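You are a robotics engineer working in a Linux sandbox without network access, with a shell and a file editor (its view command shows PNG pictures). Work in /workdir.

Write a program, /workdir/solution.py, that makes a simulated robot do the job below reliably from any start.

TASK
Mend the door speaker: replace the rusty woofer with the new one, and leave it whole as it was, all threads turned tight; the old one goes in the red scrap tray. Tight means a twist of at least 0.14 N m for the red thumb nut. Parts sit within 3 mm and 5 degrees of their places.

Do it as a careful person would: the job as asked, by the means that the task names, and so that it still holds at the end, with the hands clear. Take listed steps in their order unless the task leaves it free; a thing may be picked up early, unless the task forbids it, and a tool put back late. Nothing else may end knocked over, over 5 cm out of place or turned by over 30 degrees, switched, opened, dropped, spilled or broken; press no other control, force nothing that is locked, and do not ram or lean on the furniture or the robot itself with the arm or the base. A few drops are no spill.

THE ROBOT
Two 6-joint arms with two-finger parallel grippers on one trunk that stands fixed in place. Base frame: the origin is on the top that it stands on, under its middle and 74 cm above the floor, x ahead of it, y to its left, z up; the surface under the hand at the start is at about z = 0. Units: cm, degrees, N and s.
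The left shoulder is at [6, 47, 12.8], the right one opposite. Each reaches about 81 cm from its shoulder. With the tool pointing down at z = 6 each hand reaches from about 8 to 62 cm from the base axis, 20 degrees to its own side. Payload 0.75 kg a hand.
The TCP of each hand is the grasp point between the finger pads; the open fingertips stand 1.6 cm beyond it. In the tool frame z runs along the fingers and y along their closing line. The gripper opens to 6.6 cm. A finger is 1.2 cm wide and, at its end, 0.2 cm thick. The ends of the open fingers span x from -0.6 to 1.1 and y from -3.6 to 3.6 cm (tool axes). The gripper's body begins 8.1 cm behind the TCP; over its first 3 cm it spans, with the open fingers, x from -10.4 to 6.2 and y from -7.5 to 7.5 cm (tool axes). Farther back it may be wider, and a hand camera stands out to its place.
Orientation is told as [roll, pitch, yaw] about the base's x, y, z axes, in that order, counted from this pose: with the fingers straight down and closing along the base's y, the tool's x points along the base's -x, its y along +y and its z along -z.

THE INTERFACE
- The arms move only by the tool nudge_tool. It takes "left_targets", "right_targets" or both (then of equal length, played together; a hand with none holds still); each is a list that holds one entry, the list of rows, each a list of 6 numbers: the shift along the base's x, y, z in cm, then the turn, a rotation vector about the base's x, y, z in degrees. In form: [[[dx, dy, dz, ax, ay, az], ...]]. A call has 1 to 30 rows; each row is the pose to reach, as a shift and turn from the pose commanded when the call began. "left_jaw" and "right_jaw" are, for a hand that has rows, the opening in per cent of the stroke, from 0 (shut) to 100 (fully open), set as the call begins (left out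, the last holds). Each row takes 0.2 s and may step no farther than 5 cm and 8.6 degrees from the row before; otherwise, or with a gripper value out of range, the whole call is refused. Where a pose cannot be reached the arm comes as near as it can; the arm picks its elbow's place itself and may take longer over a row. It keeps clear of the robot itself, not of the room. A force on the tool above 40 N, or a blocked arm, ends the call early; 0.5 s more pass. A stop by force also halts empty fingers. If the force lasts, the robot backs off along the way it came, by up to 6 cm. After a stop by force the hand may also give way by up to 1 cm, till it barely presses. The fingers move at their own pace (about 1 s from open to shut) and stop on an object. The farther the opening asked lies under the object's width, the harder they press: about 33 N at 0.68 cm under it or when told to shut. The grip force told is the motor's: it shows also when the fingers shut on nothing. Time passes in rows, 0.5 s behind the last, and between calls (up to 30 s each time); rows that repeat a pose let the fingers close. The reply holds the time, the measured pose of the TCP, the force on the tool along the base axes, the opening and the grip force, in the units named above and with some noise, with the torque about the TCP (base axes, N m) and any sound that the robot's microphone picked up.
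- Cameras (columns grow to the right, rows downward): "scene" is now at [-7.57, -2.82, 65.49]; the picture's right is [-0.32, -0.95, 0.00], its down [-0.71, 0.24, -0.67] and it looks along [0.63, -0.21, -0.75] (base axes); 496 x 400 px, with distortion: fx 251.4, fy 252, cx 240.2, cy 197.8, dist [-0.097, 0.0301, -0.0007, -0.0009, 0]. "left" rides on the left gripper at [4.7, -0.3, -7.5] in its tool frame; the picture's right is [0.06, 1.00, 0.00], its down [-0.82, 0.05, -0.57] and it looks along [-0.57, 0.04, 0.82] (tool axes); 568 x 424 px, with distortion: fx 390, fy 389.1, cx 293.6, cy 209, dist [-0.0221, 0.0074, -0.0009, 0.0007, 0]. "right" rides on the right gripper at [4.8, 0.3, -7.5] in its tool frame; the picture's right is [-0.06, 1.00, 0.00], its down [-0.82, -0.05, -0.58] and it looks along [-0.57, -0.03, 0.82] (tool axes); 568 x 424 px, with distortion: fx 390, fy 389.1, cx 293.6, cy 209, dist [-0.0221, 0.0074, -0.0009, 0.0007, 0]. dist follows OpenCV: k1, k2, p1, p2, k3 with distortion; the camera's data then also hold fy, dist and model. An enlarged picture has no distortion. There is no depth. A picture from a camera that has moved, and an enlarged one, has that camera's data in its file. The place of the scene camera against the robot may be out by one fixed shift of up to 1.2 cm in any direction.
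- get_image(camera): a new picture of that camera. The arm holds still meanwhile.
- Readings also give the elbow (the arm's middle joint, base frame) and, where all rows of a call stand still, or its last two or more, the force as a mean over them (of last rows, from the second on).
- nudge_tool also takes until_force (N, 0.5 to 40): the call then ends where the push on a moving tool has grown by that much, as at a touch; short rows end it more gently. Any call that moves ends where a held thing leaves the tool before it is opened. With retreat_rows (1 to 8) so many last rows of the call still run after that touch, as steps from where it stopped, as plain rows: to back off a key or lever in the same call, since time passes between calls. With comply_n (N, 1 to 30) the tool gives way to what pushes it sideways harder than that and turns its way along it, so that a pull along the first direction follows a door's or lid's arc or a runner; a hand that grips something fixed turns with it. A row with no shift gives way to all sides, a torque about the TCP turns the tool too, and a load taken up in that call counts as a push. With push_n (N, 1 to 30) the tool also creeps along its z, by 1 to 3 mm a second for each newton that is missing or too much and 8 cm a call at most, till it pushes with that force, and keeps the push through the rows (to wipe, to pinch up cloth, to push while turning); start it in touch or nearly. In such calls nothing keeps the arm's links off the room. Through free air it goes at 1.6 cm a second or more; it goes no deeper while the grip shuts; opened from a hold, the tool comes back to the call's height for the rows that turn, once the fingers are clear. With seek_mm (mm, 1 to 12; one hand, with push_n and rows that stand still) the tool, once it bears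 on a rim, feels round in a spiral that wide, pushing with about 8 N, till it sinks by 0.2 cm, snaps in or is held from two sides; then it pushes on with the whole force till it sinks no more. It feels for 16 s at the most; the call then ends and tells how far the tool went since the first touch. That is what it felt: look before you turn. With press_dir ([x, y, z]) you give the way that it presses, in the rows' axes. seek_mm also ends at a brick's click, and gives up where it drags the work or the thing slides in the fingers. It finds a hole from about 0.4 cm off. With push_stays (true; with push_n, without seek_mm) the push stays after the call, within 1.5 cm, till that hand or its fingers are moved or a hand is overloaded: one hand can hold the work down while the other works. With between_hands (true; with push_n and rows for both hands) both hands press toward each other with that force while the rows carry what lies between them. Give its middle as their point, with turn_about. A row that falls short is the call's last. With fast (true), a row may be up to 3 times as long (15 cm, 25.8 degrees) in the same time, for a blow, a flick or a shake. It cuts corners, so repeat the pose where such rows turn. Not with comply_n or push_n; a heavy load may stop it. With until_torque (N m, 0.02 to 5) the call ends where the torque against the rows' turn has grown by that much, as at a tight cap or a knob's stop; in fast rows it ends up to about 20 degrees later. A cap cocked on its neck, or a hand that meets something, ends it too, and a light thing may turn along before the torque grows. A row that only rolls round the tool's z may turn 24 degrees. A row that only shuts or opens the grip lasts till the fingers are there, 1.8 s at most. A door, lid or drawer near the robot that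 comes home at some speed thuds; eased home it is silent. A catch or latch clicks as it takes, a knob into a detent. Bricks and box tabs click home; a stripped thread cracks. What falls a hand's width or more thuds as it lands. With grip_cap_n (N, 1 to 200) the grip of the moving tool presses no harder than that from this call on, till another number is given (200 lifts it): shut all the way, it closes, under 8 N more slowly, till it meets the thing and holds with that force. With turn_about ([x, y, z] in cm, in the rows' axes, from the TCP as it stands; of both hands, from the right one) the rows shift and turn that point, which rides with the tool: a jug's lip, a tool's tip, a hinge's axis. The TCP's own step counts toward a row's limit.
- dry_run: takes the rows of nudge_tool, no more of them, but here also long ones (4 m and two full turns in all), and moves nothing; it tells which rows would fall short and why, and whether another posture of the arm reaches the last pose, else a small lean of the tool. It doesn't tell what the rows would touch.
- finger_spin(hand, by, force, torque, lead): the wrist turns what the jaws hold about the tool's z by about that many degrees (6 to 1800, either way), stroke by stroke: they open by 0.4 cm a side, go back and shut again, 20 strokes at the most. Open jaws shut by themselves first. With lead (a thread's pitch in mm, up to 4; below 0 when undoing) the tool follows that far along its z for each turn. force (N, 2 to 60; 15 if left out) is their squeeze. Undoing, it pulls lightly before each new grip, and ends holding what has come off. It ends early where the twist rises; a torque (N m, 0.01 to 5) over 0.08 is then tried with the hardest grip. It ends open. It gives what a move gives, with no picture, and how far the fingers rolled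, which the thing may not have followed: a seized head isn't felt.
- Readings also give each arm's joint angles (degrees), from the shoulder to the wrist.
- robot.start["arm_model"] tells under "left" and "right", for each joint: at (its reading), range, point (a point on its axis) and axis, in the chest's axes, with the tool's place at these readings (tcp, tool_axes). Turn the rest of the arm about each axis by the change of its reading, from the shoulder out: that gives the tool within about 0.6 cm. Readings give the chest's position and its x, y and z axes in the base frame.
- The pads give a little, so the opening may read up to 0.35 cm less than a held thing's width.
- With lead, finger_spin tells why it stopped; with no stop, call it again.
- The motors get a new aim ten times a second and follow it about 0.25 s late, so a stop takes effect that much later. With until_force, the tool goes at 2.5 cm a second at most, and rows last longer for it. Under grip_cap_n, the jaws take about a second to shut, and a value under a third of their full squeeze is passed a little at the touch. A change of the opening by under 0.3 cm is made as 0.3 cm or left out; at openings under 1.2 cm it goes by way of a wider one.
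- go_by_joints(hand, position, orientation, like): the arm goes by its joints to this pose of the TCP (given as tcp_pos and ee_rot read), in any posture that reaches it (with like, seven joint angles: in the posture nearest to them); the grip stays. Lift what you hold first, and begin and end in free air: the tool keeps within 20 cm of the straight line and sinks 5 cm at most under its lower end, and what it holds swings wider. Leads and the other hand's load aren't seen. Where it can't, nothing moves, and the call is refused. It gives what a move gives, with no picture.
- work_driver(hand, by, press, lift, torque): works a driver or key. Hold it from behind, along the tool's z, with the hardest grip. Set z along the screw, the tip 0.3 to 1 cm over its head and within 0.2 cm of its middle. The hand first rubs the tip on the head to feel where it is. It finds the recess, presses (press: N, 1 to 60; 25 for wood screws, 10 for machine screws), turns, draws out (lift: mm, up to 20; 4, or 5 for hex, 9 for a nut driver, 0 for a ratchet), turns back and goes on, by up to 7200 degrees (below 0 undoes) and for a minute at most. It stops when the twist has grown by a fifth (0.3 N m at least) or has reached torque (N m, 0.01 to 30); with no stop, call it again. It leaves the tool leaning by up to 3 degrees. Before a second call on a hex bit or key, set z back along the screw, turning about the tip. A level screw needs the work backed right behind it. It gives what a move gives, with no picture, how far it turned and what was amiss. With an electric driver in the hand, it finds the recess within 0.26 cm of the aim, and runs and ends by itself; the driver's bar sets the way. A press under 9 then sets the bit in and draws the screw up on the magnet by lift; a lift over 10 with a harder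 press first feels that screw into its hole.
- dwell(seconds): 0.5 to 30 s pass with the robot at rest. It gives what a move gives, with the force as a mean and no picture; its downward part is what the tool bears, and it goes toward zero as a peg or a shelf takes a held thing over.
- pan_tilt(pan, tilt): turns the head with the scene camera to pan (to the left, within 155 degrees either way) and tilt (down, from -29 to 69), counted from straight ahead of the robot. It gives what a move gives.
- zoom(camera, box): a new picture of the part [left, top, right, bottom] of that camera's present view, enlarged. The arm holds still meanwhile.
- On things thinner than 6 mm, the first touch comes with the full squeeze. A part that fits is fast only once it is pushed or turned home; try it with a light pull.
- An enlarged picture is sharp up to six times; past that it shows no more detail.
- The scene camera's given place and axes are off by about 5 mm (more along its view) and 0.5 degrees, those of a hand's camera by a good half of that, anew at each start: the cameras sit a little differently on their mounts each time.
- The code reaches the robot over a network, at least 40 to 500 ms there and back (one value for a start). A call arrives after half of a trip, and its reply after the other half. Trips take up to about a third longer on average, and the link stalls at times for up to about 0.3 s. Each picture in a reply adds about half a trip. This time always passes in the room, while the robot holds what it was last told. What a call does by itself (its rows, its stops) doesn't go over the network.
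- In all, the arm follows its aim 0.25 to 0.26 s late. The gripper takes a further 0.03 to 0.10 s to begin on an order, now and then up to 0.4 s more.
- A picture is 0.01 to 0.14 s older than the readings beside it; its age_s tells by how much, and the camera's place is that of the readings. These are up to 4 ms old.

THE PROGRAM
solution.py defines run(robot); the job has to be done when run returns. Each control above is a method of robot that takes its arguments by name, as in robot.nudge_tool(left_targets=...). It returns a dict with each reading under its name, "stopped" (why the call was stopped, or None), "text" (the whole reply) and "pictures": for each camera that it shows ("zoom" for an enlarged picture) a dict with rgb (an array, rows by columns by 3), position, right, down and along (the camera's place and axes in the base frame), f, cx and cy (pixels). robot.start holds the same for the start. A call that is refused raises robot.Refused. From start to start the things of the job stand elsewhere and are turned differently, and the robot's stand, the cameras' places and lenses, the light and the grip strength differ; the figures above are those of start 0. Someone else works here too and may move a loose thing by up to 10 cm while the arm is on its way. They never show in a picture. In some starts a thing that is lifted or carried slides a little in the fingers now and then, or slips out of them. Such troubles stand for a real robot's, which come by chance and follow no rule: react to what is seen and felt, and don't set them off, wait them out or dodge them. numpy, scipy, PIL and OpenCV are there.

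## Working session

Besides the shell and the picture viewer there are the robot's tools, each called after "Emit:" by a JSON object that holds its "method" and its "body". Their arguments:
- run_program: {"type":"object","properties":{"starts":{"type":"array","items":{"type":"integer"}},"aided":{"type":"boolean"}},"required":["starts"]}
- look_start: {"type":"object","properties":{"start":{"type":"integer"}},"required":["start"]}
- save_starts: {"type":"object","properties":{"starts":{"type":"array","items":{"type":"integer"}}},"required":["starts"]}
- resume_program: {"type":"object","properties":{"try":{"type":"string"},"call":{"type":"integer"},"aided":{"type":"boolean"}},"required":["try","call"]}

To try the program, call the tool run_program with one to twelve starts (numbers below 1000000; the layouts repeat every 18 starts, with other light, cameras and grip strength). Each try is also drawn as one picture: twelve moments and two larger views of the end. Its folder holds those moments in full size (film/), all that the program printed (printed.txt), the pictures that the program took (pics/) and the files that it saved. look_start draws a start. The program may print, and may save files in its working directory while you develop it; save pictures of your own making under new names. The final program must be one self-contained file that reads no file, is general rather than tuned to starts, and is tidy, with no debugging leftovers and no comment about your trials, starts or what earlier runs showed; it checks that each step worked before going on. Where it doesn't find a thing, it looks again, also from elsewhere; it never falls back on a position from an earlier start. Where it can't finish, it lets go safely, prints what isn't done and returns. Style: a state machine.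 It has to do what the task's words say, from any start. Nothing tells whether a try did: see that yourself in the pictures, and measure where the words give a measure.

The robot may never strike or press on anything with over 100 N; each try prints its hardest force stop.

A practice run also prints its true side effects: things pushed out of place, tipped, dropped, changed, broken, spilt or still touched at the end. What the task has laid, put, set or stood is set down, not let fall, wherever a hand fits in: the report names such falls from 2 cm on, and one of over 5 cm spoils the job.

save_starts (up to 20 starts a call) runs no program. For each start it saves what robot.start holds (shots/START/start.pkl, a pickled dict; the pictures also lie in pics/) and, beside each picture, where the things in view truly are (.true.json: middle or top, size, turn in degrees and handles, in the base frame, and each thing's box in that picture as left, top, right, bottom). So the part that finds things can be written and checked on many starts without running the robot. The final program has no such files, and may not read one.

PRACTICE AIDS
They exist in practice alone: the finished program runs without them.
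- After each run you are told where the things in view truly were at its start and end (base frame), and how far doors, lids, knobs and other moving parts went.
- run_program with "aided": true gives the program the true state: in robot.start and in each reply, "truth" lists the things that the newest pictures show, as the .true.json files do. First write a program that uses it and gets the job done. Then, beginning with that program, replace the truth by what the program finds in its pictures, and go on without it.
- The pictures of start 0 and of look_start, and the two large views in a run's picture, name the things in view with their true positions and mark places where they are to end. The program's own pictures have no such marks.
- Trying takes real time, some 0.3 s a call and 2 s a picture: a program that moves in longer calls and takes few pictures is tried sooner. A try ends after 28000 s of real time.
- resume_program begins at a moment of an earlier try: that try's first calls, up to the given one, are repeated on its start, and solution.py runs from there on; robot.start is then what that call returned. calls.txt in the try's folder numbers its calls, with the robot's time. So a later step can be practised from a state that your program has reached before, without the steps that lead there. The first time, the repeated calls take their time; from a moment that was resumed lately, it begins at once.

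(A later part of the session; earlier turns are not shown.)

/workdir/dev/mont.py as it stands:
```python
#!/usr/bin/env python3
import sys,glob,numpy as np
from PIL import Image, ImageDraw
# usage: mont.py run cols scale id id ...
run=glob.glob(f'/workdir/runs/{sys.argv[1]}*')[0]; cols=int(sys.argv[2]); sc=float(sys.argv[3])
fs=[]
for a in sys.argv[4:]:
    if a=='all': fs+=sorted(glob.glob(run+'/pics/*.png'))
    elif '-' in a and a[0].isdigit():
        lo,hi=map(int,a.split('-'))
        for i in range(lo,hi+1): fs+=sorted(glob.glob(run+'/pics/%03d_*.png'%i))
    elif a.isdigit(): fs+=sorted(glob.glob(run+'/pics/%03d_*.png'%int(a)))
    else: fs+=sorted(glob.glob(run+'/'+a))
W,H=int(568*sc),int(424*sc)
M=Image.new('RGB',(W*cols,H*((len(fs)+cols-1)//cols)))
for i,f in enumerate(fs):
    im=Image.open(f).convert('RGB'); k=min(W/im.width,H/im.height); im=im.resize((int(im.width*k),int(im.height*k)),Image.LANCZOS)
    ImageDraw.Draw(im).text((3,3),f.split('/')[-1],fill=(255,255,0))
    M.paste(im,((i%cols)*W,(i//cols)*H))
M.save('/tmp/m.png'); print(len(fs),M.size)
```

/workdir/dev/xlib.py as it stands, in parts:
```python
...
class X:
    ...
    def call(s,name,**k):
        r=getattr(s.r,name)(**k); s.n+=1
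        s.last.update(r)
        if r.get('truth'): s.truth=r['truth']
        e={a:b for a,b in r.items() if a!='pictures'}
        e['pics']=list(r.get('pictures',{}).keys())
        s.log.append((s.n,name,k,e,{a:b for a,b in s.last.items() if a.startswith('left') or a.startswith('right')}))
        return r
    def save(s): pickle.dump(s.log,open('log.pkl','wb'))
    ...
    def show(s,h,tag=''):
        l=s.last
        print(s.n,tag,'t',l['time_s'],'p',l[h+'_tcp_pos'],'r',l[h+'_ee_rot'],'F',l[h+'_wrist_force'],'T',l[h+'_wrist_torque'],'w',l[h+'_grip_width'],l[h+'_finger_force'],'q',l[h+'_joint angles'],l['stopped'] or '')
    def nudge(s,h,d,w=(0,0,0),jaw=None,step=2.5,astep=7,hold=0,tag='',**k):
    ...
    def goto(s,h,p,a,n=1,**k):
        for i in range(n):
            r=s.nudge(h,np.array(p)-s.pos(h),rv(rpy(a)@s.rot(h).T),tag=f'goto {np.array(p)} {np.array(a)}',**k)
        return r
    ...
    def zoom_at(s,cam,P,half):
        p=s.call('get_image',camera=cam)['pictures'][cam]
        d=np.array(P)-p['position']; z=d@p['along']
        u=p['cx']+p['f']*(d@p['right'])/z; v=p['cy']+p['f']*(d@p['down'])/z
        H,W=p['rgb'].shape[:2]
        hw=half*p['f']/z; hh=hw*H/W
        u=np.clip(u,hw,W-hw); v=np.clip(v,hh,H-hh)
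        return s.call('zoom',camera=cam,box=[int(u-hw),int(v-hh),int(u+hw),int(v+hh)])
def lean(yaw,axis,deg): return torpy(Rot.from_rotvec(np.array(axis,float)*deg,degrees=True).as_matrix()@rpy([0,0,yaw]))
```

View /tmp/m.png

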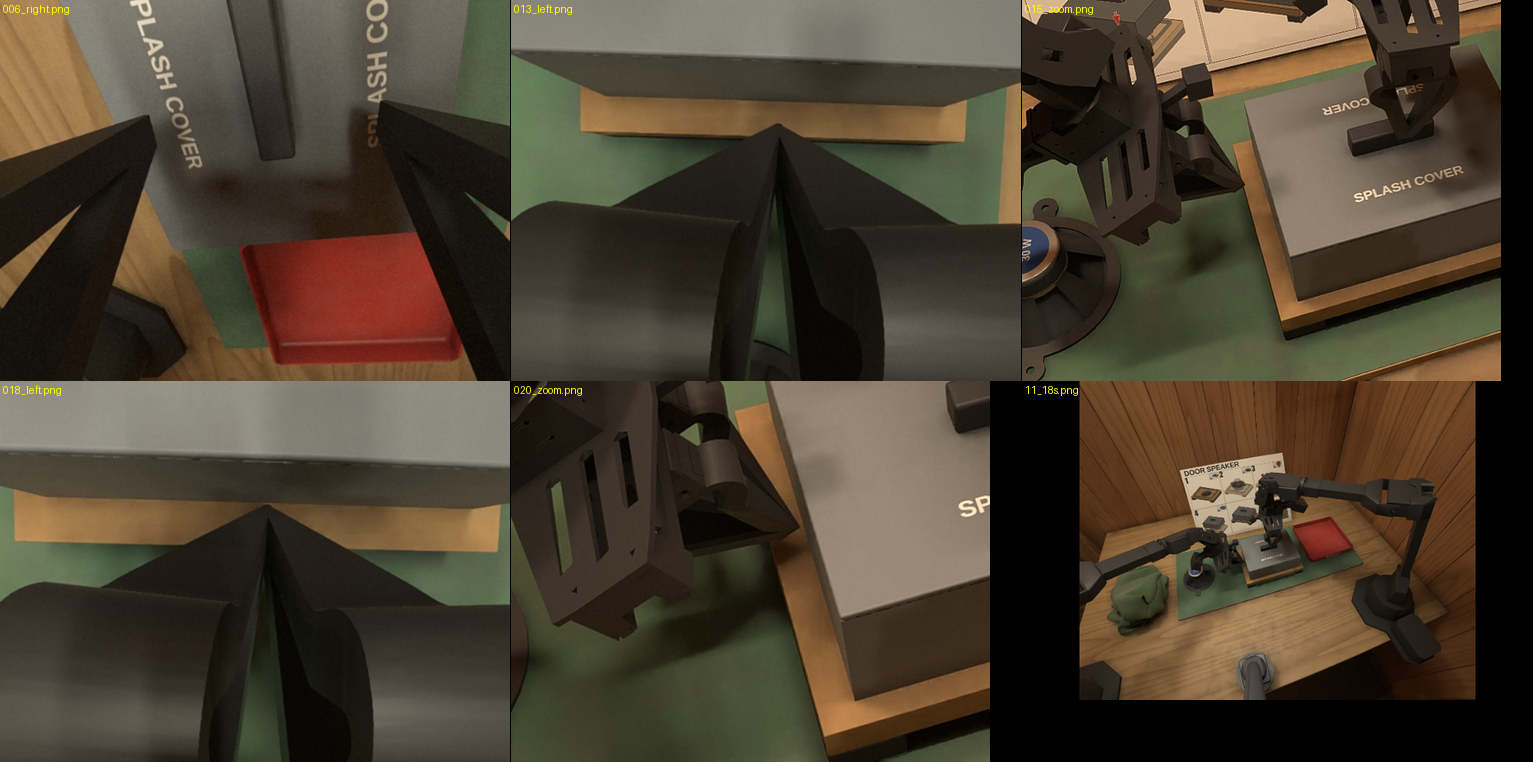

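```bash
cd /workdir; cat > dev/e3.py <<'EOF'
def run(robot):
    x=X(robot); h='right'; g='left'
    x.call('dwell',seconds=0.5)
    try:
        c=np.array([33.8,-14.8,0])
        x.nudge(g,[0,-0.2,-1.0])
        r=x.nudge(g,[0,0,0],hold=12,push_n=15,push_stays=True,press_dir=[0,0,-1]); print(r['text'].split('\n')[-2:])
        x.call('get_image',camera='left')
        x.call('zoom',camera='scene',box=[165,160,295,265])
        x.goto(h,c+[0,1.8,11.8],[0,0,-88],n=2)
        x.call('get_image',camera='right')
        x.nudge(h,[0,0,0],jaw=0,hold=3)
        for i in range(6):
            x.nudge(h,[0,0,1.0],step=0.5,hold=2); x.show(g)
            x.call('zoom',camera='scene',box=[175,175,295,270])
            print([(t['name'],t['centre'],t['yaw'],t['tilt']) for t in x.truth if 'cover' in t['name'] or 'baffle' in t['name']])
    finally: x.save()
EOF
cat dev/xlib.py dev/e3.py > solution.py
```

```text
(no output)
```

Emit:
{"method": "resume_program", "body": {"try": "runs/005_start0", "call": 15, "aided": true}}

```text
start 0: the program ran to its end; ended at 36 s after 21 calls; force stops 0; side effects: sp pod is still touched; sp cover is still touched; picture: runs/006_start0/film.png
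truly, at the start (base frame, cm): new woofer middle [35.9, 11.7, 3.6], turned -9.0 degrees; grey splash cover middle [33.8, -14.8, 8.1], turned -90.0 degrees; scrap top [37.8, -39.1, 1.6], turned -90.0 degrees; green work shorts middle [33.2, 33.1, 3.4], its own corners (two of the hem, then the upper outer ends) [[32.2, 28.5, 0.1], [45.1, 29.4, 0.1], [45.0, 39.8, 0.5], [30.2, 42.4, 0.2]], the middle of its top edge [40.8, 35.1, 0.1], 18% lying open; red scrap tray middle [37.8, -39.1, 2.6], turned -90.0 degrees; speaker baffle middle [33.8, -14.8, 3.5], turned -90.0 degrees; green work board middle [35.8, -14.8, 0.6], turned -90.0 degrees
truly, at the end (base frame, cm): new woofer middle [35.9, 11.7, 3.6], turned -9.0 degrees; grey splash cover middle [33.4, -14.7, 11.9], turned -93.0 degrees; rusty woofer middle [33.5, -15.1, 6.7], turned -91.0 degrees; scrap top [37.8, -39.1, 1.6], turned -90.0 degrees; speaker baffle middle [33.5, -15.1, 3.5], turned -91.0 degrees; green work board middle [35.8, -14.8, 0.6], turned -90.0 degrees; speaker leaflet middle [63.2, -11.2, 13.3], turned -90.0 degrees; red scrap tray middle [37.8, -39.1, 2.6], turned -90.0 degrees; green work shorts middle [33.2, 33.1, 3.4], its own corners (two of the hem, then the upper outer ends) [[32.2, 28.5, 0.1], [45.1, 29.4, 0.1], [45.0, 39.8, 0.5], [30.2, 42.4, 0.2]], the middle of its top edge [40.8, 35.1, 0.1], 18% lying open
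5, 0.0, 86.8, -0.5, 75.5, 137.5] 
10  t 28.2 p [35.11, -4.4, 5.5] r [-1.2, 32.5, 90.4] F [2.2, 7.5, 17.1] T [0.19, 0.18, -0.11] w 0.0 24.2 q [54.9, 35.0, 0.0, 77.8, 25.6, 41.8, 130.2] 
[('grey splash cover', [33.8, -14.9, 8.1], -90.0, 0), ('speaker baffle', [33.8, -14.9, 3.5], -90.0, 0)]
12 nudge [0. 0. 1.] [0. 0. 0.] t 29.7 p [33.79, -13.21, 11.95] r [-0.7, -1.8, -86.9] F [-1.5, -4.5, -6.9] T [0.17, -0.24, 0.19] w 1.38 33.6 q [50.9, 18.8, 0.0, 85.5, -0.7, 77.5, 137.9] 
12  t 29.7 p [34.75, -4.68, 5.5] r [-1.1, 32.7, 90.2] F [-0.1, 6.3, 16.2] T [0.18, 0.21, -0.12] w 0.0 24.6 q [55.3, 35.0, 0.0, 77.8, 25.9, 41.6, 130.1] 
[('grey splash cover', [33.6, -15.0, 8.6], -91.0, 3), ('speaker baffle', [33.5, -15.1, 3.5], -91.0, 0)]
14 nudge [0. 0. 1.] [0. 0. 0.] t 31.3 p [33.84, -12.99, 12.83] r [-0.8, -1.7, -87.3] F [-0.2, -1.2, -9.2] T [0.21, -0.33, 0.09] w 1.34 33.0 q [50.9, 18.7, 0.0, 83.8, -0.5, 79.2, 138.3] 
14  t 31.3 p [34.77, -4.78, 5.49] r [-1.4, 32.9, 90.0] F [1.8, 4.7, 17.4] T [0.17, 0.18, -0.11] w 0.0 24.1 q [55.3, 35.1, 0.0, 77.8, 26.0, 41.3, 129.9] 
[('grey splash cover', [33.5, -14.8, 9.5], -93.0, 5), ('speaker baffle', [33.5, -15.1, 3.5], -91.0, 0)]
16 nudge [0. 0. 1.] [0. 0. 0.] t 32.8 p [33.68, -12.93, 13.55] r [-1.3, -1.9, -87.5] F [-0.9, -0.8, -6.5] T [0.2, -0.25, 0.02] w 1.34 33.2 q [51.1, 18.7, 0.0, 82.5, -0.3, 81.1, 138.6] 
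16  t 32.8 p [34.77, -4.79, 5.49] r [-1.4, 32.9, 90.0] F [1.8, 4.2, 18.5] T [0.17, 0.17, -0.16] w 0.0 24.3 q [55.3, 35.1, 0.0, 77.9, 26.1, 41.3, 129.9] 
[('grey splash cover', [33.4, -14.8, 10.2], -93.0, 5), ('speaker baffle', [33.5, -15.1, 3.5], -91.0, 0)]
18 nudge [0. 0. 1.] [0. 0. 0.] t 34.3 p [33.71, -12.81, 14.47] r [-1.3, -2.0, -87.5] F [-0.1, -0.6, -6.9] T [0.21, -0.24, 0.03] w 1.34 32.6 q [51.1, 18.6, 0.0, 80.7, -0.3, 82.9, 138.6] 
18  t 34.3 p [34.77, -4.79, 5.49] r [-1.4, 33.0, 90.0] F [1.7, 4.7, 18.1] T [0.16, 0.19, -0.11] w 0.0 24.2 q [55.3, 35.1, 0.0, 77.9, 26.1, 41.3, 129.8] 
[('grey splash cover', [33.4, -14.7, 11.2], -93.0, 5), ('speaker baffle', [33.5, -15.1, 3.5], -91.0, 0)]
20 nudge [0. 0. 1.] [0. 0. 0.] t 35.9 p [33.67, -12.8, 15.26] r [-1.5, -2.2, -87.5] F [0.8, 0.4, -8.4] T [0.2, -0.26, 0.02] w 1.34 32.9 q [51.2, 18.6, 0.0, 79.3, -0.3, 84.7, 138.6] 
20  t 35.9 p [34.77, -4.8, 5.49] r [-1.4, 33.0, 90.0] F [1.9, 4.2, 18.3] T [0.2, 0.17, -0.15] w 0.0 24.6 q [55.3, 35.1, 0.0, 77.9, 26.1, 41.2, 129.8] 
[('grey splash cover', [33.4, -14.7, 11.9], -93.0, 6), ('speaker baffle', [33.5, -15.1, 3.5], -91.0, 0)]
```

```bash
cd /workdir; ls runs; cat runs/006*/printed.txt; dev/mont.py 006 3 0.9 'pics/*_[rlz]*.png'
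```

```text
002_start0
003_start0
004_start0
005_start0
006_start0
2 nudge [ 0.  -0.2 -1. ] [0. 0. 0.] t 19.2 p [33.84, -4.36, 6.14] r [0.1, 30.3, 89.9] F [-1.7, 4.7, 2.6] T [0.25, 0.11, -0.1] w 0.0 24.9 q [55.9, 34.3, 0.0, 76.8, 23.6, 45.5, 132.6] 
3 nudge [0. 0. 0.] [0. 0. 0.] t 22.4 p [35.14, -4.37, 5.5] r [-1.4, 32.3, 90.2] F [3.5, 7.4, 18.8] T [0.2, 0.19, -0.11] w 0.0 24.0 q [54.9, 35.0, 0.0, 77.7, 25.3, 41.9, 130.2] 
['chest axes: [[1.0, 0.0, 0.0002], [0.0, 1.0, 0.0], [-0.0002, 0.0, 1.0]]', 'head pan, tilt: [-18.5, 48.3]']
6 goto [ 33.8 -13.   11.8] [  0   0 -88] t 23.7 p [33.84, -13.36, 12.88] r [0.7, 1.3, -88.3] F [1.0, 1.1, 4.4] T [-0.2, 0.13, -0.02] w 6.6 0.1 q [50.3, 16.0, 0.0, 87.7, 0.3, 74.8, 138.4] 
7 goto [ 33.8 -13.   11.8] [  0   0 -88] t 24.5 p [33.58, -13.13, 11.64] r [0.0, 0.0, -87.8] F [-4.2, -6.0, 3.8] T [-0.04, -0.04, -0.1] w 6.59 0.0 q [50.8, 17.6, 0.0, 87.8, 0.0, 74.5, 138.5] 
9 nudge [0. 0. 0.] [0. 0. 0.] t 26.8 p [33.82, -13.15, 11.49] r [0.4, -0.3, -87.1] F [-0.4, -2.6, 7.5] T [-0.01, -0.21, 0.21] w 1.43 33.2 q [50.8, 17.9, 0.0, 87.7, -0.5, 74.4, 138.0] 
10 nudge [0. 0. 1.] [0. 0. 0.] t 28.2 p [33.82, -13.14, 11.5] r [-0.2, -1.0, -86.6] F [-5.5, -10.2, -11.3] T [0.47, -0.47, 0.32] w 1.42 32.9 q [50.8, 18.5, 0.0, 86.8, -0.5, 75.5, 137.5] 
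10  t 28.2 p [35.11, -4.4, 5.5] r [-1.2, 32.5, 90.4] F [2.2, 7.5, 17.1] T [0.19, 0.18, -0.11] w 0.0 24.2 q [54.9, 35.0, 0.0, 77.8, 25.6, 41.8, 130.2] 
[('grey splash cover', [33.8, -14.9, 8.1], -90.0, 0), ('speaker baffle', [33.8, -14.9, 3.5], -90.0, 0)]
12 nudge [0. 0. 1.] [0. 0. 0.] t 29.7 p [33.79, -13.21, 11.95] r [-0.7, -1.8, -86.9] F [-1.5, -4.5, -6.9] T [0.17, -0.24, 0.19] w 1.38 33.6 q [50.9, 18.8, 0.0, 85.5, -0.7, 77.5, 137.9] 
12  t 29.7 p [34.75, -4.68, 5.5] r [-1.1, 32.7, 90.2] F [-0.1, 6.3, 16.2] T [0.18, 0.21, -0.12] w 0.0 24.6 q [55.3, 35.0, 0.0, 77.8, 25.9, 41.6, 130.1] 
[('grey splash cover', [33.6, -15.0, 8.6], -91.0, 3), ('speaker baffle', [33.5, -15.1, 3.5], -91.0, 0)]
14 nudge [0. 0. 1.] [0. 0. 0.] t 31.3 p [33.84, -12.99, 12.83] r [-0.8, -1.7, -87.3] F [-0.2, -1.2, -9.2] T [0.21, -0.33, 0.09] w 1.34 33.0 q [50.9, 18.7, 0.0, 83.8, -0.5, 79.2, 138.3] 
14  t 31.3 p [34.77, -4.78, 5.49] r [-1.4, 32.9, 90.0] F [1.8, 4.7, 17.4] T [0.17, 0.18, -0.11] w 0.0 24.1 q [55.3, 35.1, 0.0, 77.8, 26.0, 41.3, 129.9] 
[('grey splash cover', [33.5, -14.8, 9.5], -93.0, 5), ('speaker baffle', [33.5, -15.1, 3.5], -91.0, 0)]
16 nudge [0. 0. 1.] [0. 0. 0.] t 32.8 p [33.68, -12.93, 13.55] r [-1.3, -1.9, -87.5] F [-0.9, -0.8, -6.5] T [0.2, -0.25, 0.02] w 1.34 33.2 q [51.1, 18.7, 0.0, 82.5, -0.3, 81.1, 138.6] 
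16  t 32.8 p [34.77, -4.79, 5.49] r [-1.4, 32.9, 90.0] F [1.8, 4.2, 18.5] T [0.17, 0.17, -0.16] w 0.0 24.3 q [55.3, 35.1, 0.0, 77.9, 26.1, 41.3, 129.9] 
[('grey splash cover', [33.4, -14.8, 10.2], -93.0, 5), ('speaker baffle', [33.5, -15.1, 3.5], -91.0, 0)]
18 nudge [0. 0. 1.] [0. 0. 0.] t 34.3 p [33.71, -12.81, 14.47] r [-1.3, -2.0, -87.5] F [-0.1, -0.6, -6.9] T [0.21, -0.24, 0.03] w 1.34 32.6 q [51.1, 18.6, 0.0, 80.7, -0.3, 82.9, 138.6] 
18  t 34.3 p [34.77, -4.79, 5.49] r [-1.4, 33.0, 90.0] F [1.7, 4.7, 18.1] T [0.16, 0.19, -0.11] w 0.0 24.2 q [55.3, 35.1, 0.0, 77.9, 26.1, 41.3, 129.8] 
[('grey splash cover', [33.4, -14.7, 11.2], -93.0, 5), ('speaker baffle', [33.5, -15.1, 3.5], -91.0, 0)]
20 nudge [0. 0. 1.] [0. 0. 0.] t 35.9 p [33.67, -12.8, 15.26] r [-1.5, -2.2, -87.5] F [0.8, 0.4, -8.4] T [0.2, -0.26, 0.02] w 1.34 32.9 q [51.2, 18.6, 0.0, 79.3, -0.3, 84.7, 138.6] 
20  t 35.9 p [34.77, -4.8, 5.49] r [-1.4, 33.0, 90.0] F [1.9, 4.2, 18.3] T [0.2, 0.17, -0.15] w 0.0 24.6 q [55.3, 35.1, 0.0, 77.9, 26.1, 41.2, 129.8] 
[('grey splash cover', [33.4, -14.7, 11.9], -93.0, 6), ('speaker baffle', [33.5, -15.1, 3.5], -91.0, 0)]
9 (1533, 1143)
```

View /tmp/m.png

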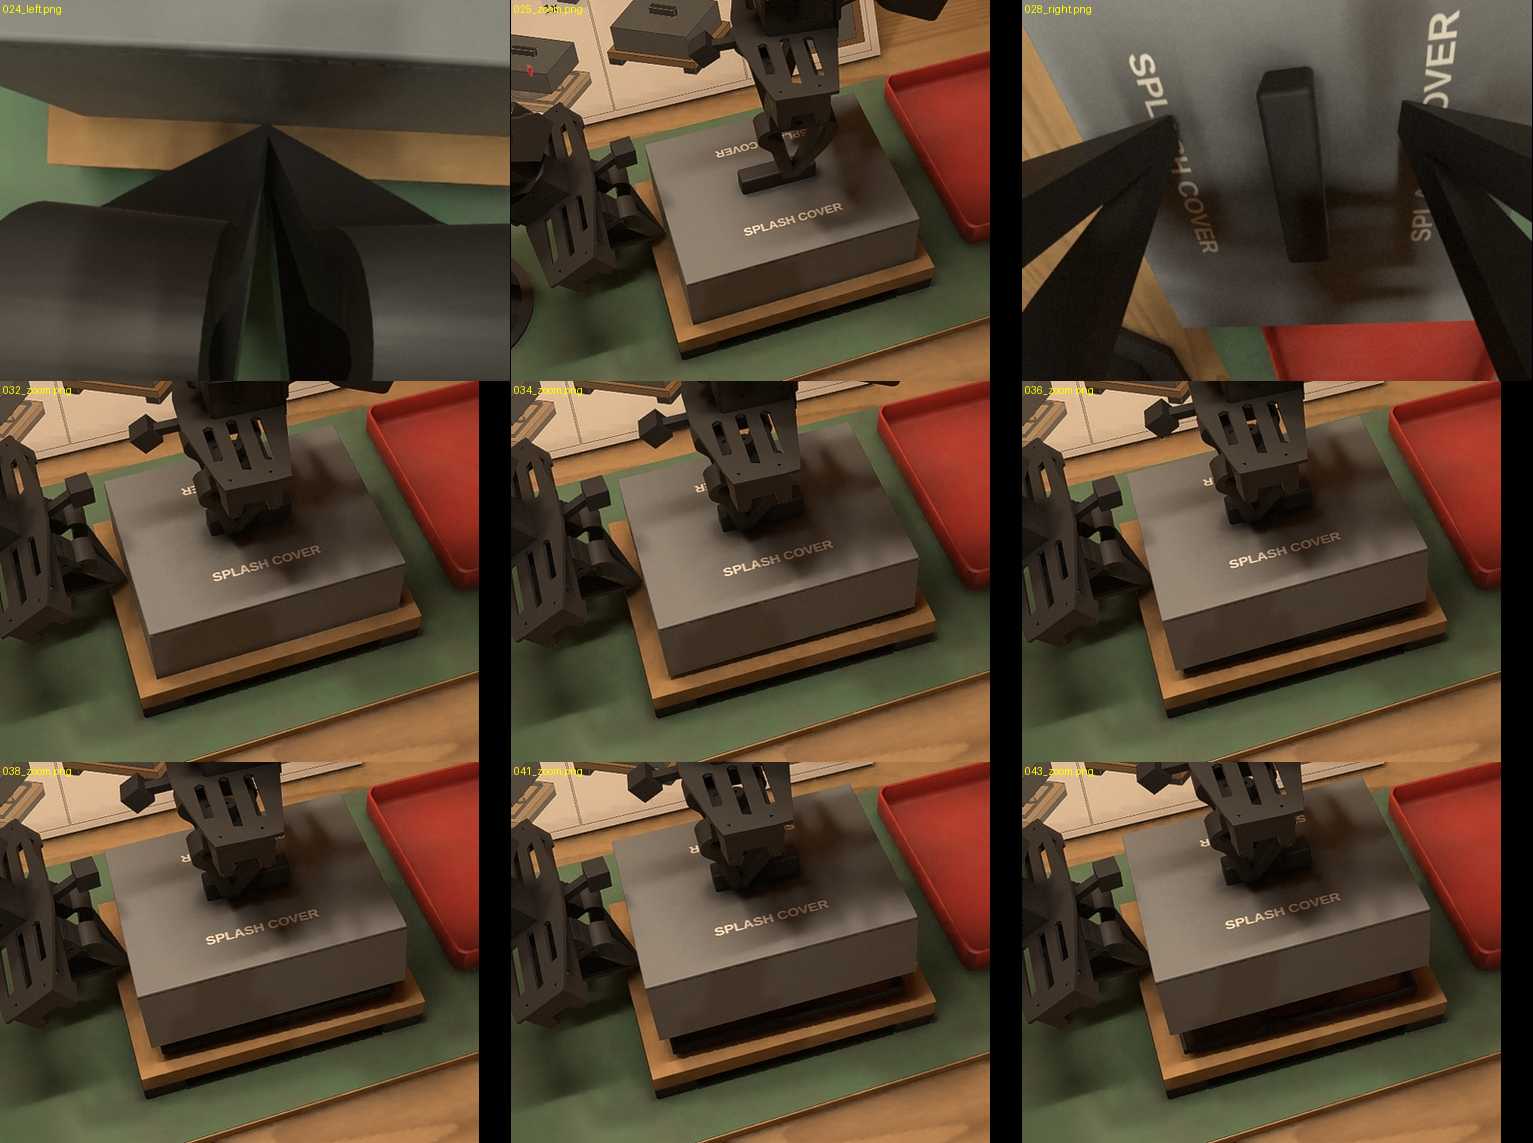

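```bash
cd /workdir; sed -i 's/^        print(s.n,tag/        P(s.n,tag/' dev/xlib.py; cat >> dev/xlib.py <<'EOF'
def P(*a): print(*a,file=open('out.txt','a'))
EOF
cat > dev/e4.py <<'EOF'
def run(robot):
    x=X(robot); h='right'; g='left'
    x.call('dwell',seconds=0.5)
    try:
        c=np.array([33.5,-15.1,0])
        x.nudge(g,[0,2,3]); x.nudge(g,[0,6,10]); x.goto(g,[30,35,28],[0,0,0],jaw=100,step=3)
        x.nudge(h,[0,0,6])
        x.goto(h,[11,-18,21],[0,0,-45])
        x.goto(h,[11,-18,9.5],[0,0,-45])
        x.nudge(h,[0,0,-3],step=0.5,until_force=6)
        x.nudge(h,[0,0,0],jaw=100,hold=1)
        x.nudge(h,[0,0,12])
        x.goto(h,[25,-40,26],[0,0,0])
        x.zoom_at('scene',c+[0,0,5],14)
        P(x.truth)
        x.zoom_at('scene',c+[0,0,5],8)
        x.goto(h,c+[-2,0,24],[0,0,0],n=2)
        x.call('get_image',camera='right'); P(x.truth)
        x.goto(h,c+[-5,0,17],[0,0,0],n=2)
        x.call('get_image',camera='right')
        x.goto(h,c+[0,-7,16],[0,0,90],n=2)
        x.call('get_image',camera='right')
        x.goto(h,c+[0,-14,11],lean(90,[1,0,0],30),n=2)
        x.call('get_image',camera='right')
    finally: x.save()
EOF
cat dev/xlib.py dev/e4.py > solution.py
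```

```text
(no output)
```

Emit:
{"method": "resume_program", "body": {"try": "runs/006_start0", "call": 35, "aided": true}}

```text
start 0: the program ran to its end; ended at 70 s after 27 calls; force stops 0; side effects: none; picture: runs/007_start0/film.png
truly, at the start (base frame, cm): new woofer middle [35.9, 11.7, 3.6], turned -9.0 degrees; grey splash cover middle [33.8, -14.8, 8.1], turned -90.0 degrees; scrap top [37.8, -39.1, 1.6], turned -90.0 degrees; green work shorts middle [33.2, 33.1, 3.4], its own corners (two of the hem, then the upper outer ends) [[32.2, 28.5, 0.1], [45.1, 29.4, 0.1], [45.0, 39.8, 0.5], [30.2, 42.4, 0.2]], the middle of its top edge [40.8, 35.1, 0.1], 18% lying open; red scrap tray middle [37.8, -39.1, 2.6], turned -90.0 degrees; speaker baffle middle [33.8, -14.8, 3.5], turned -90.0 degrees; green work board middle [35.8, -14.8, 0.6], turned -90.0 degrees
truly, at the end (base frame, cm): new woofer middle [35.9, 11.7, 3.6], turned -9.0 degrees; red thumb nut middle [33.7, -8.3, 5.8], turned -91.0 degrees; red thumb nut middle [33.4, -21.9, 5.8], turned -91.0 degrees; grey splash cover middle [11.3, -20.3, 4.4], turned -51.0 degrees; rusty woofer middle [33.5, -15.1, 6.7], turned -91.0 degrees; red scrap tray middle [37.8, -39.1, 2.6], turned -90.0 degrees; speaker baffle middle [33.5, -15.1, 3.5], turned -91.0 degrees; green work board middle [35.8, -14.8, 0.6], turned -90.0 degrees; green work shorts middle [33.2, 33.1, 3.4], its own corners (two of the hem, then the upper outer ends) [[32.2, 28.5, 0.1], [45.1, 29.4, 0.1], [45.0, 39.8, 0.5], [30.2, 42.4, 0.2]], the middle of its top edge [40.8, 35.1, 0.1], 18% lying open; speaker leaflet middle [63.2, -11.2, 13.3], turned -90.0 degrees
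```

```bash
cd /workdir; tail -3 runs/006*/calls.txt; grep '^\[{' runs/007*/out.txt | tail -1 | sed 's/}, {/\n/g' | grep -v shorts; dev/mont.py 007 3 0.9 'pics/*_[rlz]*.png'
```

```text
34 34.4 s zoom
35 35.9 s nudge_tool
36 36.0 s zoom
[{'name': 'new woofer', 'centre': [35.9, 11.7, 3.6], 'size': [15.5, 11.8, 4.8], 'yaw': -9.0, 'tilt': 0, 'foot_top_z': [1.2, 6.0], 'handles': [[35.9, 11.7, 5.1]]
'name': 'red thumb nut', 'centre': [33.7, -8.3, 5.8], 'size': [2.2, 2.2, 2.5], 'yaw': -91.0, 'tilt': 0, 'foot_top_z': [4.6, 7.1]
'name': 'red thumb nut', 'centre': [33.4, -21.9, 5.8], 'size': [2.2, 2.2, 2.5], 'yaw': -91.0, 'tilt': 0, 'foot_top_z': [4.6, 7.1]
'name': 'grey splash cover', 'centre': [11.3, -20.2, 4.4], 'size': [18.1, 13.9, 7.5], 'yaw': -51.0, 'tilt': 3, 'foot_top_z': [0.0, 8.7], 'handles': [[11.1, -20.2, 7.3]]
'name': 'rusty woofer', 'centre': [33.5, -15.1, 6.7], 'size': [15.5, 11.8, 4.8], 'yaw': -91.0, 'tilt': 0, 'foot_top_z': [4.3, 9.1], 'handles': [[33.5, -15.1, 8.2]]
'name': 'scrap', 'top': [37.8, -39.1, 1.6], 'size': [18.4, 18.4], 'yaw': -90.0
'name': 'speaker baffle', 'centre': [33.5, -15.1, 3.5], 'size': [21.0, 16.0, 4.5], 'yaw': -91.0, 'tilt': 0, 'foot_top_z': [1.2, 5.7]
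'name': 'green work board', 'centre': [35.8, -14.8, 0.6], 'size': [70.0, 28.0, 1.2], 'yaw': -90.0, 'tilt': 0, 'foot_top_z': [0.0, 1.2]
'name': 'red scrap tray', 'centre': [37.8, -39.1, 2.6], 'size': [19.0, 19.0, 2.8], 'yaw': -90.0, 'tilt': 0, 'foot_top_z': [1.2, 4.0]
'name': 'speaker leaflet', 'centre': [63.2, -11.2, 13.3], 'size': [42.0, 19.3, 26.5], 'yaw': -90.0, 'tilt': 0, 'foot_top_z': [0.0, 26.5]}]
6 (1533, 762)
```

View /tmp/m.png

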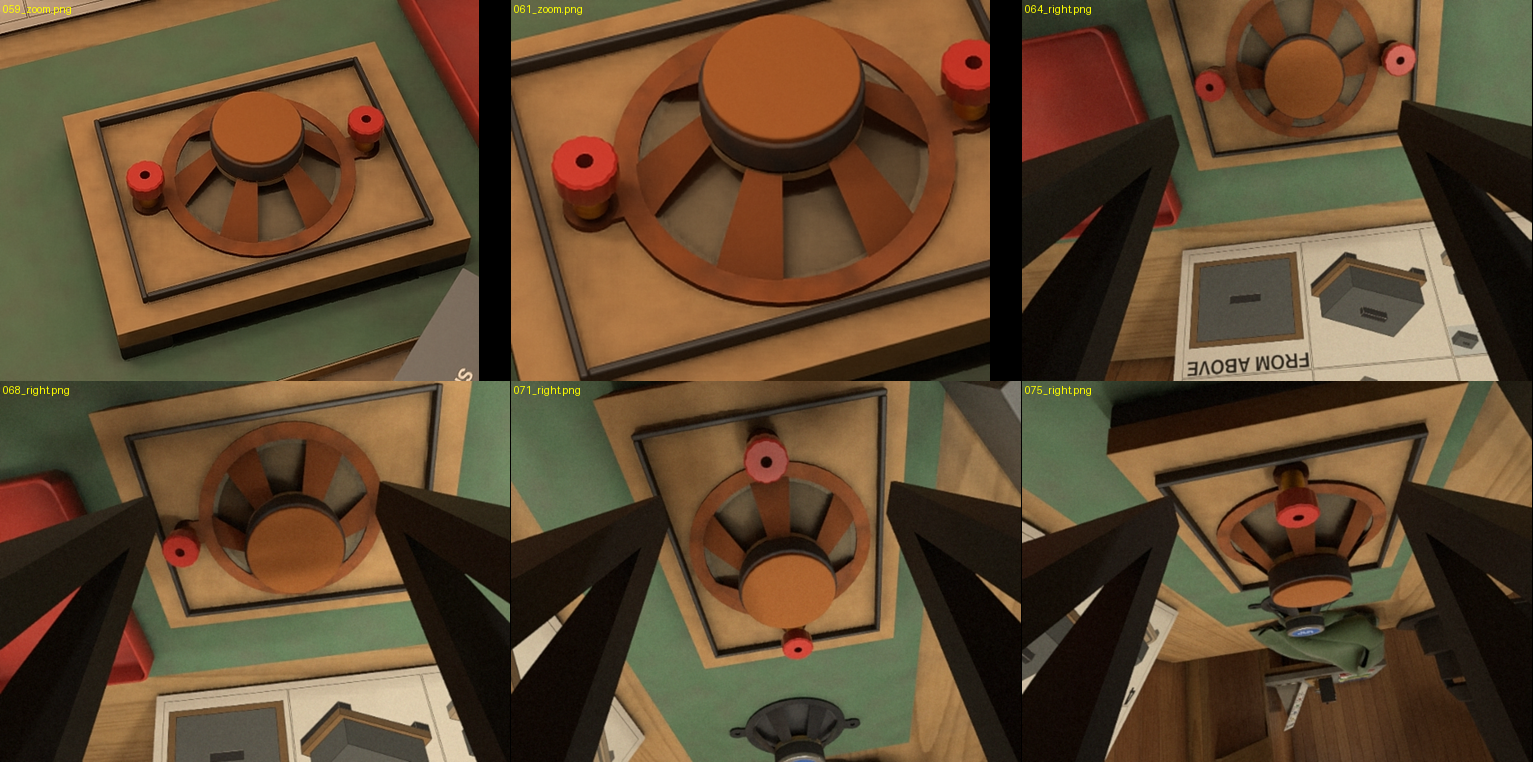

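```bash
cd /workdir
cat > dev/vis.py <<'EOF'
import numpy as np, cv2
from scipy.spatial.transform import Rotation

def turn(v): return Rotation.from_rotvec(v, degrees=True).as_matrix()
def turn_of(R): return Rotation.from_matrix(R).as_rotvec(degrees=True)
def frame(p=(0,0,0), R=None):
    T=np.eye(4); T[:3,3]=p
    if R is not None: T[:3,:3]=R
    return T
def flat(x,y,z,yaw): return frame((x,y,z),turn((0,0,yaw)))
def twist(d): return frame(d[:3],turn(d[3:]))
def twist_of(T): return np.r_[T[:3,3],turn_of(T[:3,:3])]
def put(T,P): return np.asarray(P)@T[:3,:3].T+T[:3,3]
inv=np.linalg.inv
def unit(v): return v/np.maximum(np.linalg.norm(v,axis=-1,keepdims=True),1e-9)

class View:
    def __init__(s,pic):
        s.rgb=pic['rgb'].astype(np.float32); s.h,s.w=s.rgb.shape[:2]
        s.told=frame(pic['position'],Rotation.from_matrix(np.c_[pic['right'],pic['down'],pic['along']]).as_matrix())
        s.f=np.array([pic['f'],pic.get('fy',pic['f'])]); s.c=np.array([pic['cx'],pic['cy']])
        s.dist=np.array(pic.get('dist',np.zeros(5)),float)
        s.soft=cv2.GaussianBlur(s.rgb,(0,0),0.7)
    def pixel(s,P):
        z=np.maximum(P[...,2],0.1); x,y=P[...,0]/z,P[...,1]/z
        r=np.minimum(x*x+y*y,2.5); k1,k2,p1,p2,_=s.dist; g=1+k1*r+k2*r*r
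        return np.stack([x*g+2*p1*x*y+p2*(r+2*x*x), y*g+p1*(r+2*y*y)+2*p2*x*y],-1)*s.f+s.c
    def ray(s,uv):
        K=np.array([[s.f[0],0,s.c[0]],[0,s.f[1],s.c[1]],[0,0,1]])
        xy=cv2.undistortPoints(np.array(uv,float).reshape(-1,1,2),K,s.dist)[:,0]
        return np.c_[xy,np.ones(len(xy))]

def tone(rgb):
    l=np.log(rgb+8.0)
    return np.stack([l.mean(-1),l[...,0]-l[...,1],l[...,1]-l[...,2]],-1)

def box(a,b,x=0,y=0): return np.array([[a,-b],[a,b],[-a,b],[-a,-b]])/2+(x,y)
def disc(r,x=0,y=0,n=40):
    t=np.arange(n)*2*np.pi/n
    return np.c_[np.cos(t),np.sin(t)]*r*(1+(np.pi/n)**2/3)+(x,y)

class Solid:
    """A convex prism or frustum; outline and crease give the step in tone across its edges."""
    def __init__(s,low,z0,z1,outline=None,crease=None,high=None,gap=0.3,hides=True,counts=None):
        high=low if high is None else high
        A=np.c_[low,np.full(len(low),z0)]; B=np.c_[high,np.full(len(low),z1)]
        side=unit(np.cross(np.roll(A,-1,0)-A,B-A)); up=np.array([0,0,1.])
        s.normals=np.vstack([side,up,-up]); s.levels=np.r_[(side*A).sum(1),z1,-z0]
        s.hides=hides; s.corners=np.vstack([A,B]); rows=[]; s.counts=[]
        for i in range(len(A)):
            j=(i+1)%len(A)
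            for a,b,n1,n2,c in ((B[i],B[j],up,side[i],crease),(A[i],A[j],-up,side[i],None),(A[i],B[i],side[i-1],side[i],None)):
                n=max(1,round(np.linalg.norm(b-a)/gap)) if counts is None else counts[len(s.counts)]
                s.counts.append(n)
                for t in (np.arange(n)+0.5)/n:
                    rows.append(np.r_[a+t*(b-a),unit(b-a),n1,n2,outline or (0,0,0),c or (0,0,0)])
        s.samples=np.array(rows)
    def blocks(s,eye,P,slack=0.03):
        at=s.levels-slack-s.normals@eye; rate=(P-eye)@s.normals.T
        with np.errstate(divide='ignore',invalid='ignore'): t=at/rate
        enter=np.where(rate<0,t,0).max(1); leave=np.where(rate>=0,t,1).min(1)
        return np.maximum(enter,0)<np.minimum(leave,1)

def hidden(shape,eye,P):
    out=np.zeros(len(P),bool)
    for s in shape:
        if s.hides: out|=s.blocks(eye,P)
    return out

def edges(view,shape,T,others=(),index=False):
    """Visible edge points of a shape at pose T in the camera: points, pixels, normals in the picture, expected step."""
    S=np.vstack([s.samples for s in shape]); eye=inv(T)[:3,3]
    P,t,n1,n2=S[:,:3],S[:,3:6],S[:,6:9],S[:,9:12]
    d=unit(P-eye); a,b=(n1*d).sum(1),(n2*d).sum(1)
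    outline=(a<0)!=(b<0); crease=(a<-0.08)&(b<-0.08)
    step=S[:,12:15]*outline[:,None]+S[:,15:18]*crease[:,None]
    m=np.cross(d,t); m*=np.sign((m*(n2+n1*outline[:,None])).sum(1))[:,None]
    Q=put(T,P); uv=view.pixel(Q)
    k=np.flatnonzero(step.any(1)&(Q[:,2]>2)&(uv>3).all(1)&(uv<(view.w-4,view.h-4)).all(1))
    k=k[~hidden(shape,eye,P[k])]
    for other,U in others:
        V=inv(U); k=k[~hidden(other,V[:3,3],put(V,Q[k]))]
    along=unit(view.pixel(put(T,P[k]+0.01*t[k]))-uv[k]); n=np.c_[along[:,1],-along[:,0]]
    n*=np.sign((n*(view.pixel(put(T,P[k]+0.01*m[k]))-uv[k])).sum(1))[:,None]
    return (k if index else P[k]),uv[k],n,step[k]

def seek(view,uv,n,step,reach):
    """Offset along each normal of the best fitting edge, and how well it fits (0 for none)."""
    if not len(uv): return np.zeros(0),np.zeros(0)
    R=int(np.ceil(reach))+3; o=np.arange(-R,R+1.0); along=np.c_[-n[:,1],n[:,0]]
    line=0
    for k in (-1.2,0,1.2):
        g=(uv[:,None]+o[None,:,None]*n[:,None]+k*along[:,None]).astype(np.float32)
        line=line+cv2.remap(view.soft,g[...,0],g[...,1],cv2.INTER_LINEAR,borderMode=cv2.BORDER_REPLICATE)/3
    t=tone(line); fit=((t[:,4:]-t[:,:-4])*step[:,None]).sum(2)[:,1:-1]
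    slope=np.linalg.norm(line[:,2:]-line[:,:-2],axis=2)[:,1:-1]
    a,b,c=slope[:,:-2],slope[:,1:-1],slope[:,2:]; o=o[3:-3]
    good=np.where((b>=a)&(b>c)&(fit>0.3),np.minimum(fit,1),0)
    j=(good*np.exp(-(o/reach)**2)).argmax(1); i=np.arange(len(uv))
    a,b,c=a[i,j],b[i,j],c[i,j]
    return o[j]+np.clip(0.5*(a-c)/np.minimum(a-2*b+c,-1e-6),-0.5,0.5),good[i,j]

def draw(view,items,scale=2):
    im=cv2.resize(view.rgb.astype(np.uint8),None,fx=scale,fy=scale,interpolation=cv2.INTER_CUBIC)
    for uv,col in items:
        for p in np.atleast_2d(uv): cv2.circle(im,tuple(np.round(((p+0.5)*scale-0.5)*16).astype(int)),int(12*max(1,scale/2)),col,-1,cv2.LINE_AA,4)
    return im
def load(path):
    import json
    from PIL import Image
    p={k:(np.array(v) if isinstance(v,list) else v) for k,v in json.load(open(path[:-4]+'.json')).items()}
    p['rgb']=np.array(Image.open(path).convert('RGB'))
    return View(p)
EOF
cat > dev/e5.py <<'EOF'
def run(robot):
    x=X(robot); h='right'; g='left'
    x.call('dwell',seconds=0.5)
    try:
        c=np.array([33.5,-15.1,0]); n=np.array([33.4,-21.9,0])
        x.goto(h,n+[0,0,14],[0,0,90],n=2)
        x.goto(h,n+[0,0.5,10],[0,0,90],n=2,jaw=60)
        x.call('get_image',camera='right')
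        x.zoom_at('scene',n+[0,0,9],8)
        x.call('zoom',camera='right',box=[150,60,440,276])
    finally: x.save()
EOF
cat dev/xlib.py dev/e5.py > solution.py; tail -2 runs/007*/calls.txt
```

```text
61 69.7 s nudge_tool
62 69.9 s get_image
```

Emit:
{"method": "resume_program", "body": {"try": "runs/007_start0", "call": 61, "aided": true}}

```text
start 0: the program ran to its end; ended at 76 s after 9 calls; force stops 0; side effects: none; picture: runs/008_start0/film.png
truly, at the start (base frame, cm): new woofer middle [35.9, 11.7, 3.6], turned -9.0 degrees; grey splash cover middle [33.8, -14.8, 8.1], turned -90.0 degrees; scrap top [37.8, -39.1, 1.6], turned -90.0 degrees; green work shorts middle [33.2, 33.1, 3.4], its own corners (two of the hem, then the upper outer ends) [[32.2, 28.5, 0.1], [45.1, 29.4, 0.1], [45.0, 39.8, 0.5], [30.2, 42.4, 0.2]], the middle of its top edge [40.8, 35.1, 0.1], 18% lying open; red scrap tray middle [37.8, -39.1, 2.6], turned -90.0 degrees; speaker baffle middle [33.8, -14.8, 3.5], turned -90.0 degrees; green work board middle [35.8, -14.8, 0.6], turned -90.0 degrees
truly, at the end (base frame, cm): new woofer middle [35.9, 11.7, 3.6], turned -9.0 degrees; red thumb nut middle [33.7, -8.3, 5.8], turned -91.0 degrees; red thumb nut middle [33.4, -21.9, 5.8], turned -91.0 degrees; grey splash cover middle [11.3, -20.3, 4.4], turned -51.0 degrees; rusty woofer middle [33.5, -15.1, 6.7], turned -91.0 degrees; scrap top [37.8, -39.1, 1.6], turned -90.0 degrees; speaker baffle middle [33.5, -15.1, 3.5], turned -91.0 degrees; green work board middle [35.8, -14.8, 0.6], turned -90.0 degrees; red scrap tray middle [37.8, -39.1, 2.6], turned -90.0 degrees; green work shorts middle [33.2, 33.1, 3.4], its own corners (two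 of the hem, then the upper outer ends) [[32.2, 28.5, 0.1], [45.1, 29.4, 0.1], [45.0, 39.8, 0.5], [30.2, 42.4, 0.2]], the middle of its top edge [40.8, 35.1, 0.1], 18% lying open; speaker leaflet middle [63.2, -11.2, 13.3], turned -90.0 degrees
```

```bash
cd /workdir; cat runs/008*/out.txt; tail -5 runs/008*/calls.txt; dev/mont.py 008 3 0.9 'pics/*_[rlz]*.png'
```

```text
2 goto [ 33.4 -21.9  14. ] [ 0  0 90] t 72.5 p [33.57, -22.17, 14.35] r [-0.7, -0.5, 90.6] F [-7.4, -5.8, -3.2] T [0.16, -0.12, 0.01] w 6.58 0.1 q [42.1, 3.7, 0.0, 101.8, -0.1, 73.6, -48.5] 
3 goto [ 33.4 -21.9  14. ] [ 0  0 90] t 73.3 p [33.45, -21.79, 13.94] r [-0.2, 0.4, 90.2] F [-6.8, -6.7, -2.9] T [0.19, -0.18, -0.01] w 6.58 0.2 q [42.8, 4.9, 0.0, 101.1, -0.5, 74.2, -47.3] 
4 goto [ 33.4 -21.4  10. ] [ 0  0 90] t 74.3 p [33.58, -21.28, 10.7] r [-0.3, -0.2, 90.2] F [-0.3, 0.2, 4.0] T [-0.19, 0.17, 0.04] w 3.97 0.2 q [43.1, 7.3, 0.0, 104.5, -0.1, 67.9, -47.1] 
5 goto [ 33.4 -21.4  10. ] [ 0  0 90] t 75.2 p [33.35, -21.3, 9.9] r [0.2, -0.1, 89.9] F [0.9, 0.1, 4.6] T [-0.26, 0.15, 0.05] w 3.97 0.0 q [43.1, 7.9, 0.0, 105.4, 0.2, 66.9, -46.9] 
66 75.2 s nudge_tool
67 75.2 s get_image
68 75.4 s get_image
69 75.5 s zoom
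70 75.7 s zoom
3 (1533, 381)
```

View /tmp/m.png

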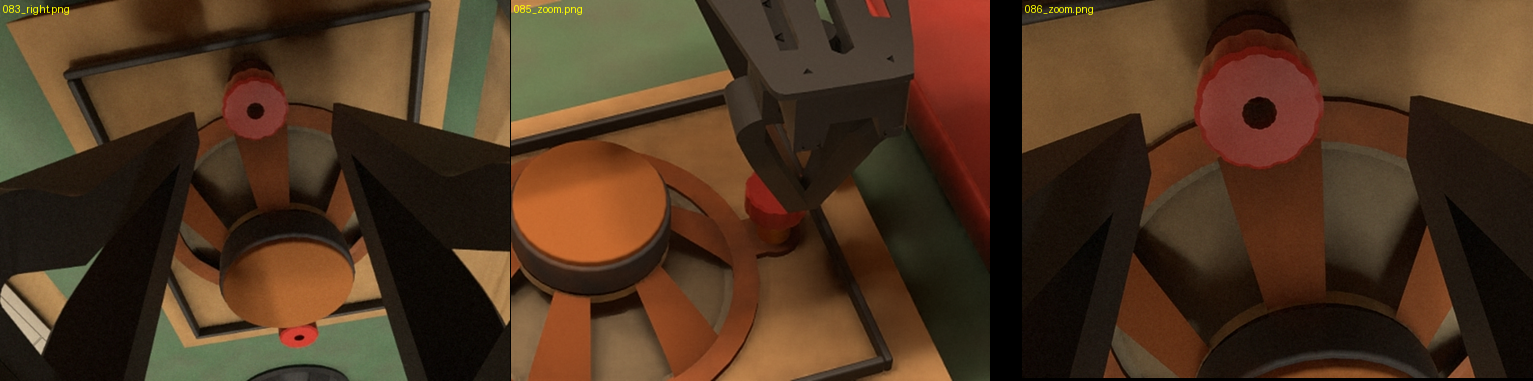

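```bash
cd /workdir; ls dev runs; ls runs/007*/pics runs/008*/pics | grep png | tr '\n' ' '; cat > dev/g1.py <<'EOF'
import sys,glob; sys.path.insert(0,'/workdir/dev')
from vis import *
from PIL import Image
fs=['runs/007_start0/pics/059_zoom.png','runs/007_start0/pics/075_right.png']
ims=[Image.open(f).convert('RGB') for f in fs]
a=ims[0].resize((992,788),Image.BICUBIC); b=ims[1].crop((60,0,520,290)).resize((920,580),Image.BICUBIC)
b=Image.fromarray((255*(np.array(b)/255.)**0.6).astype(np.uint8))
M=Image.new('RGB',(1912,788)); M.paste(a,(0,0)); M.paste(b,(992,0)); M.save('/tmp/m.png')
EOF
python3 dev/g1.py
```

```text
dev:
e1.py
e2.py
e3.py
e4.py
e5.py
mont.py
vis.py
xlib.py

runs:
002_start0
003_start0
004_start0
005_start0
006_start0
007_start0
008_start0
058_scene.png 059_zoom.png 060_scene.png 061_zoom.png 064_right.png 068_right.png 071_right.png 075_right.png 083_right.png 084_scene.png 085_zoom.png 086_zoom.png 
```

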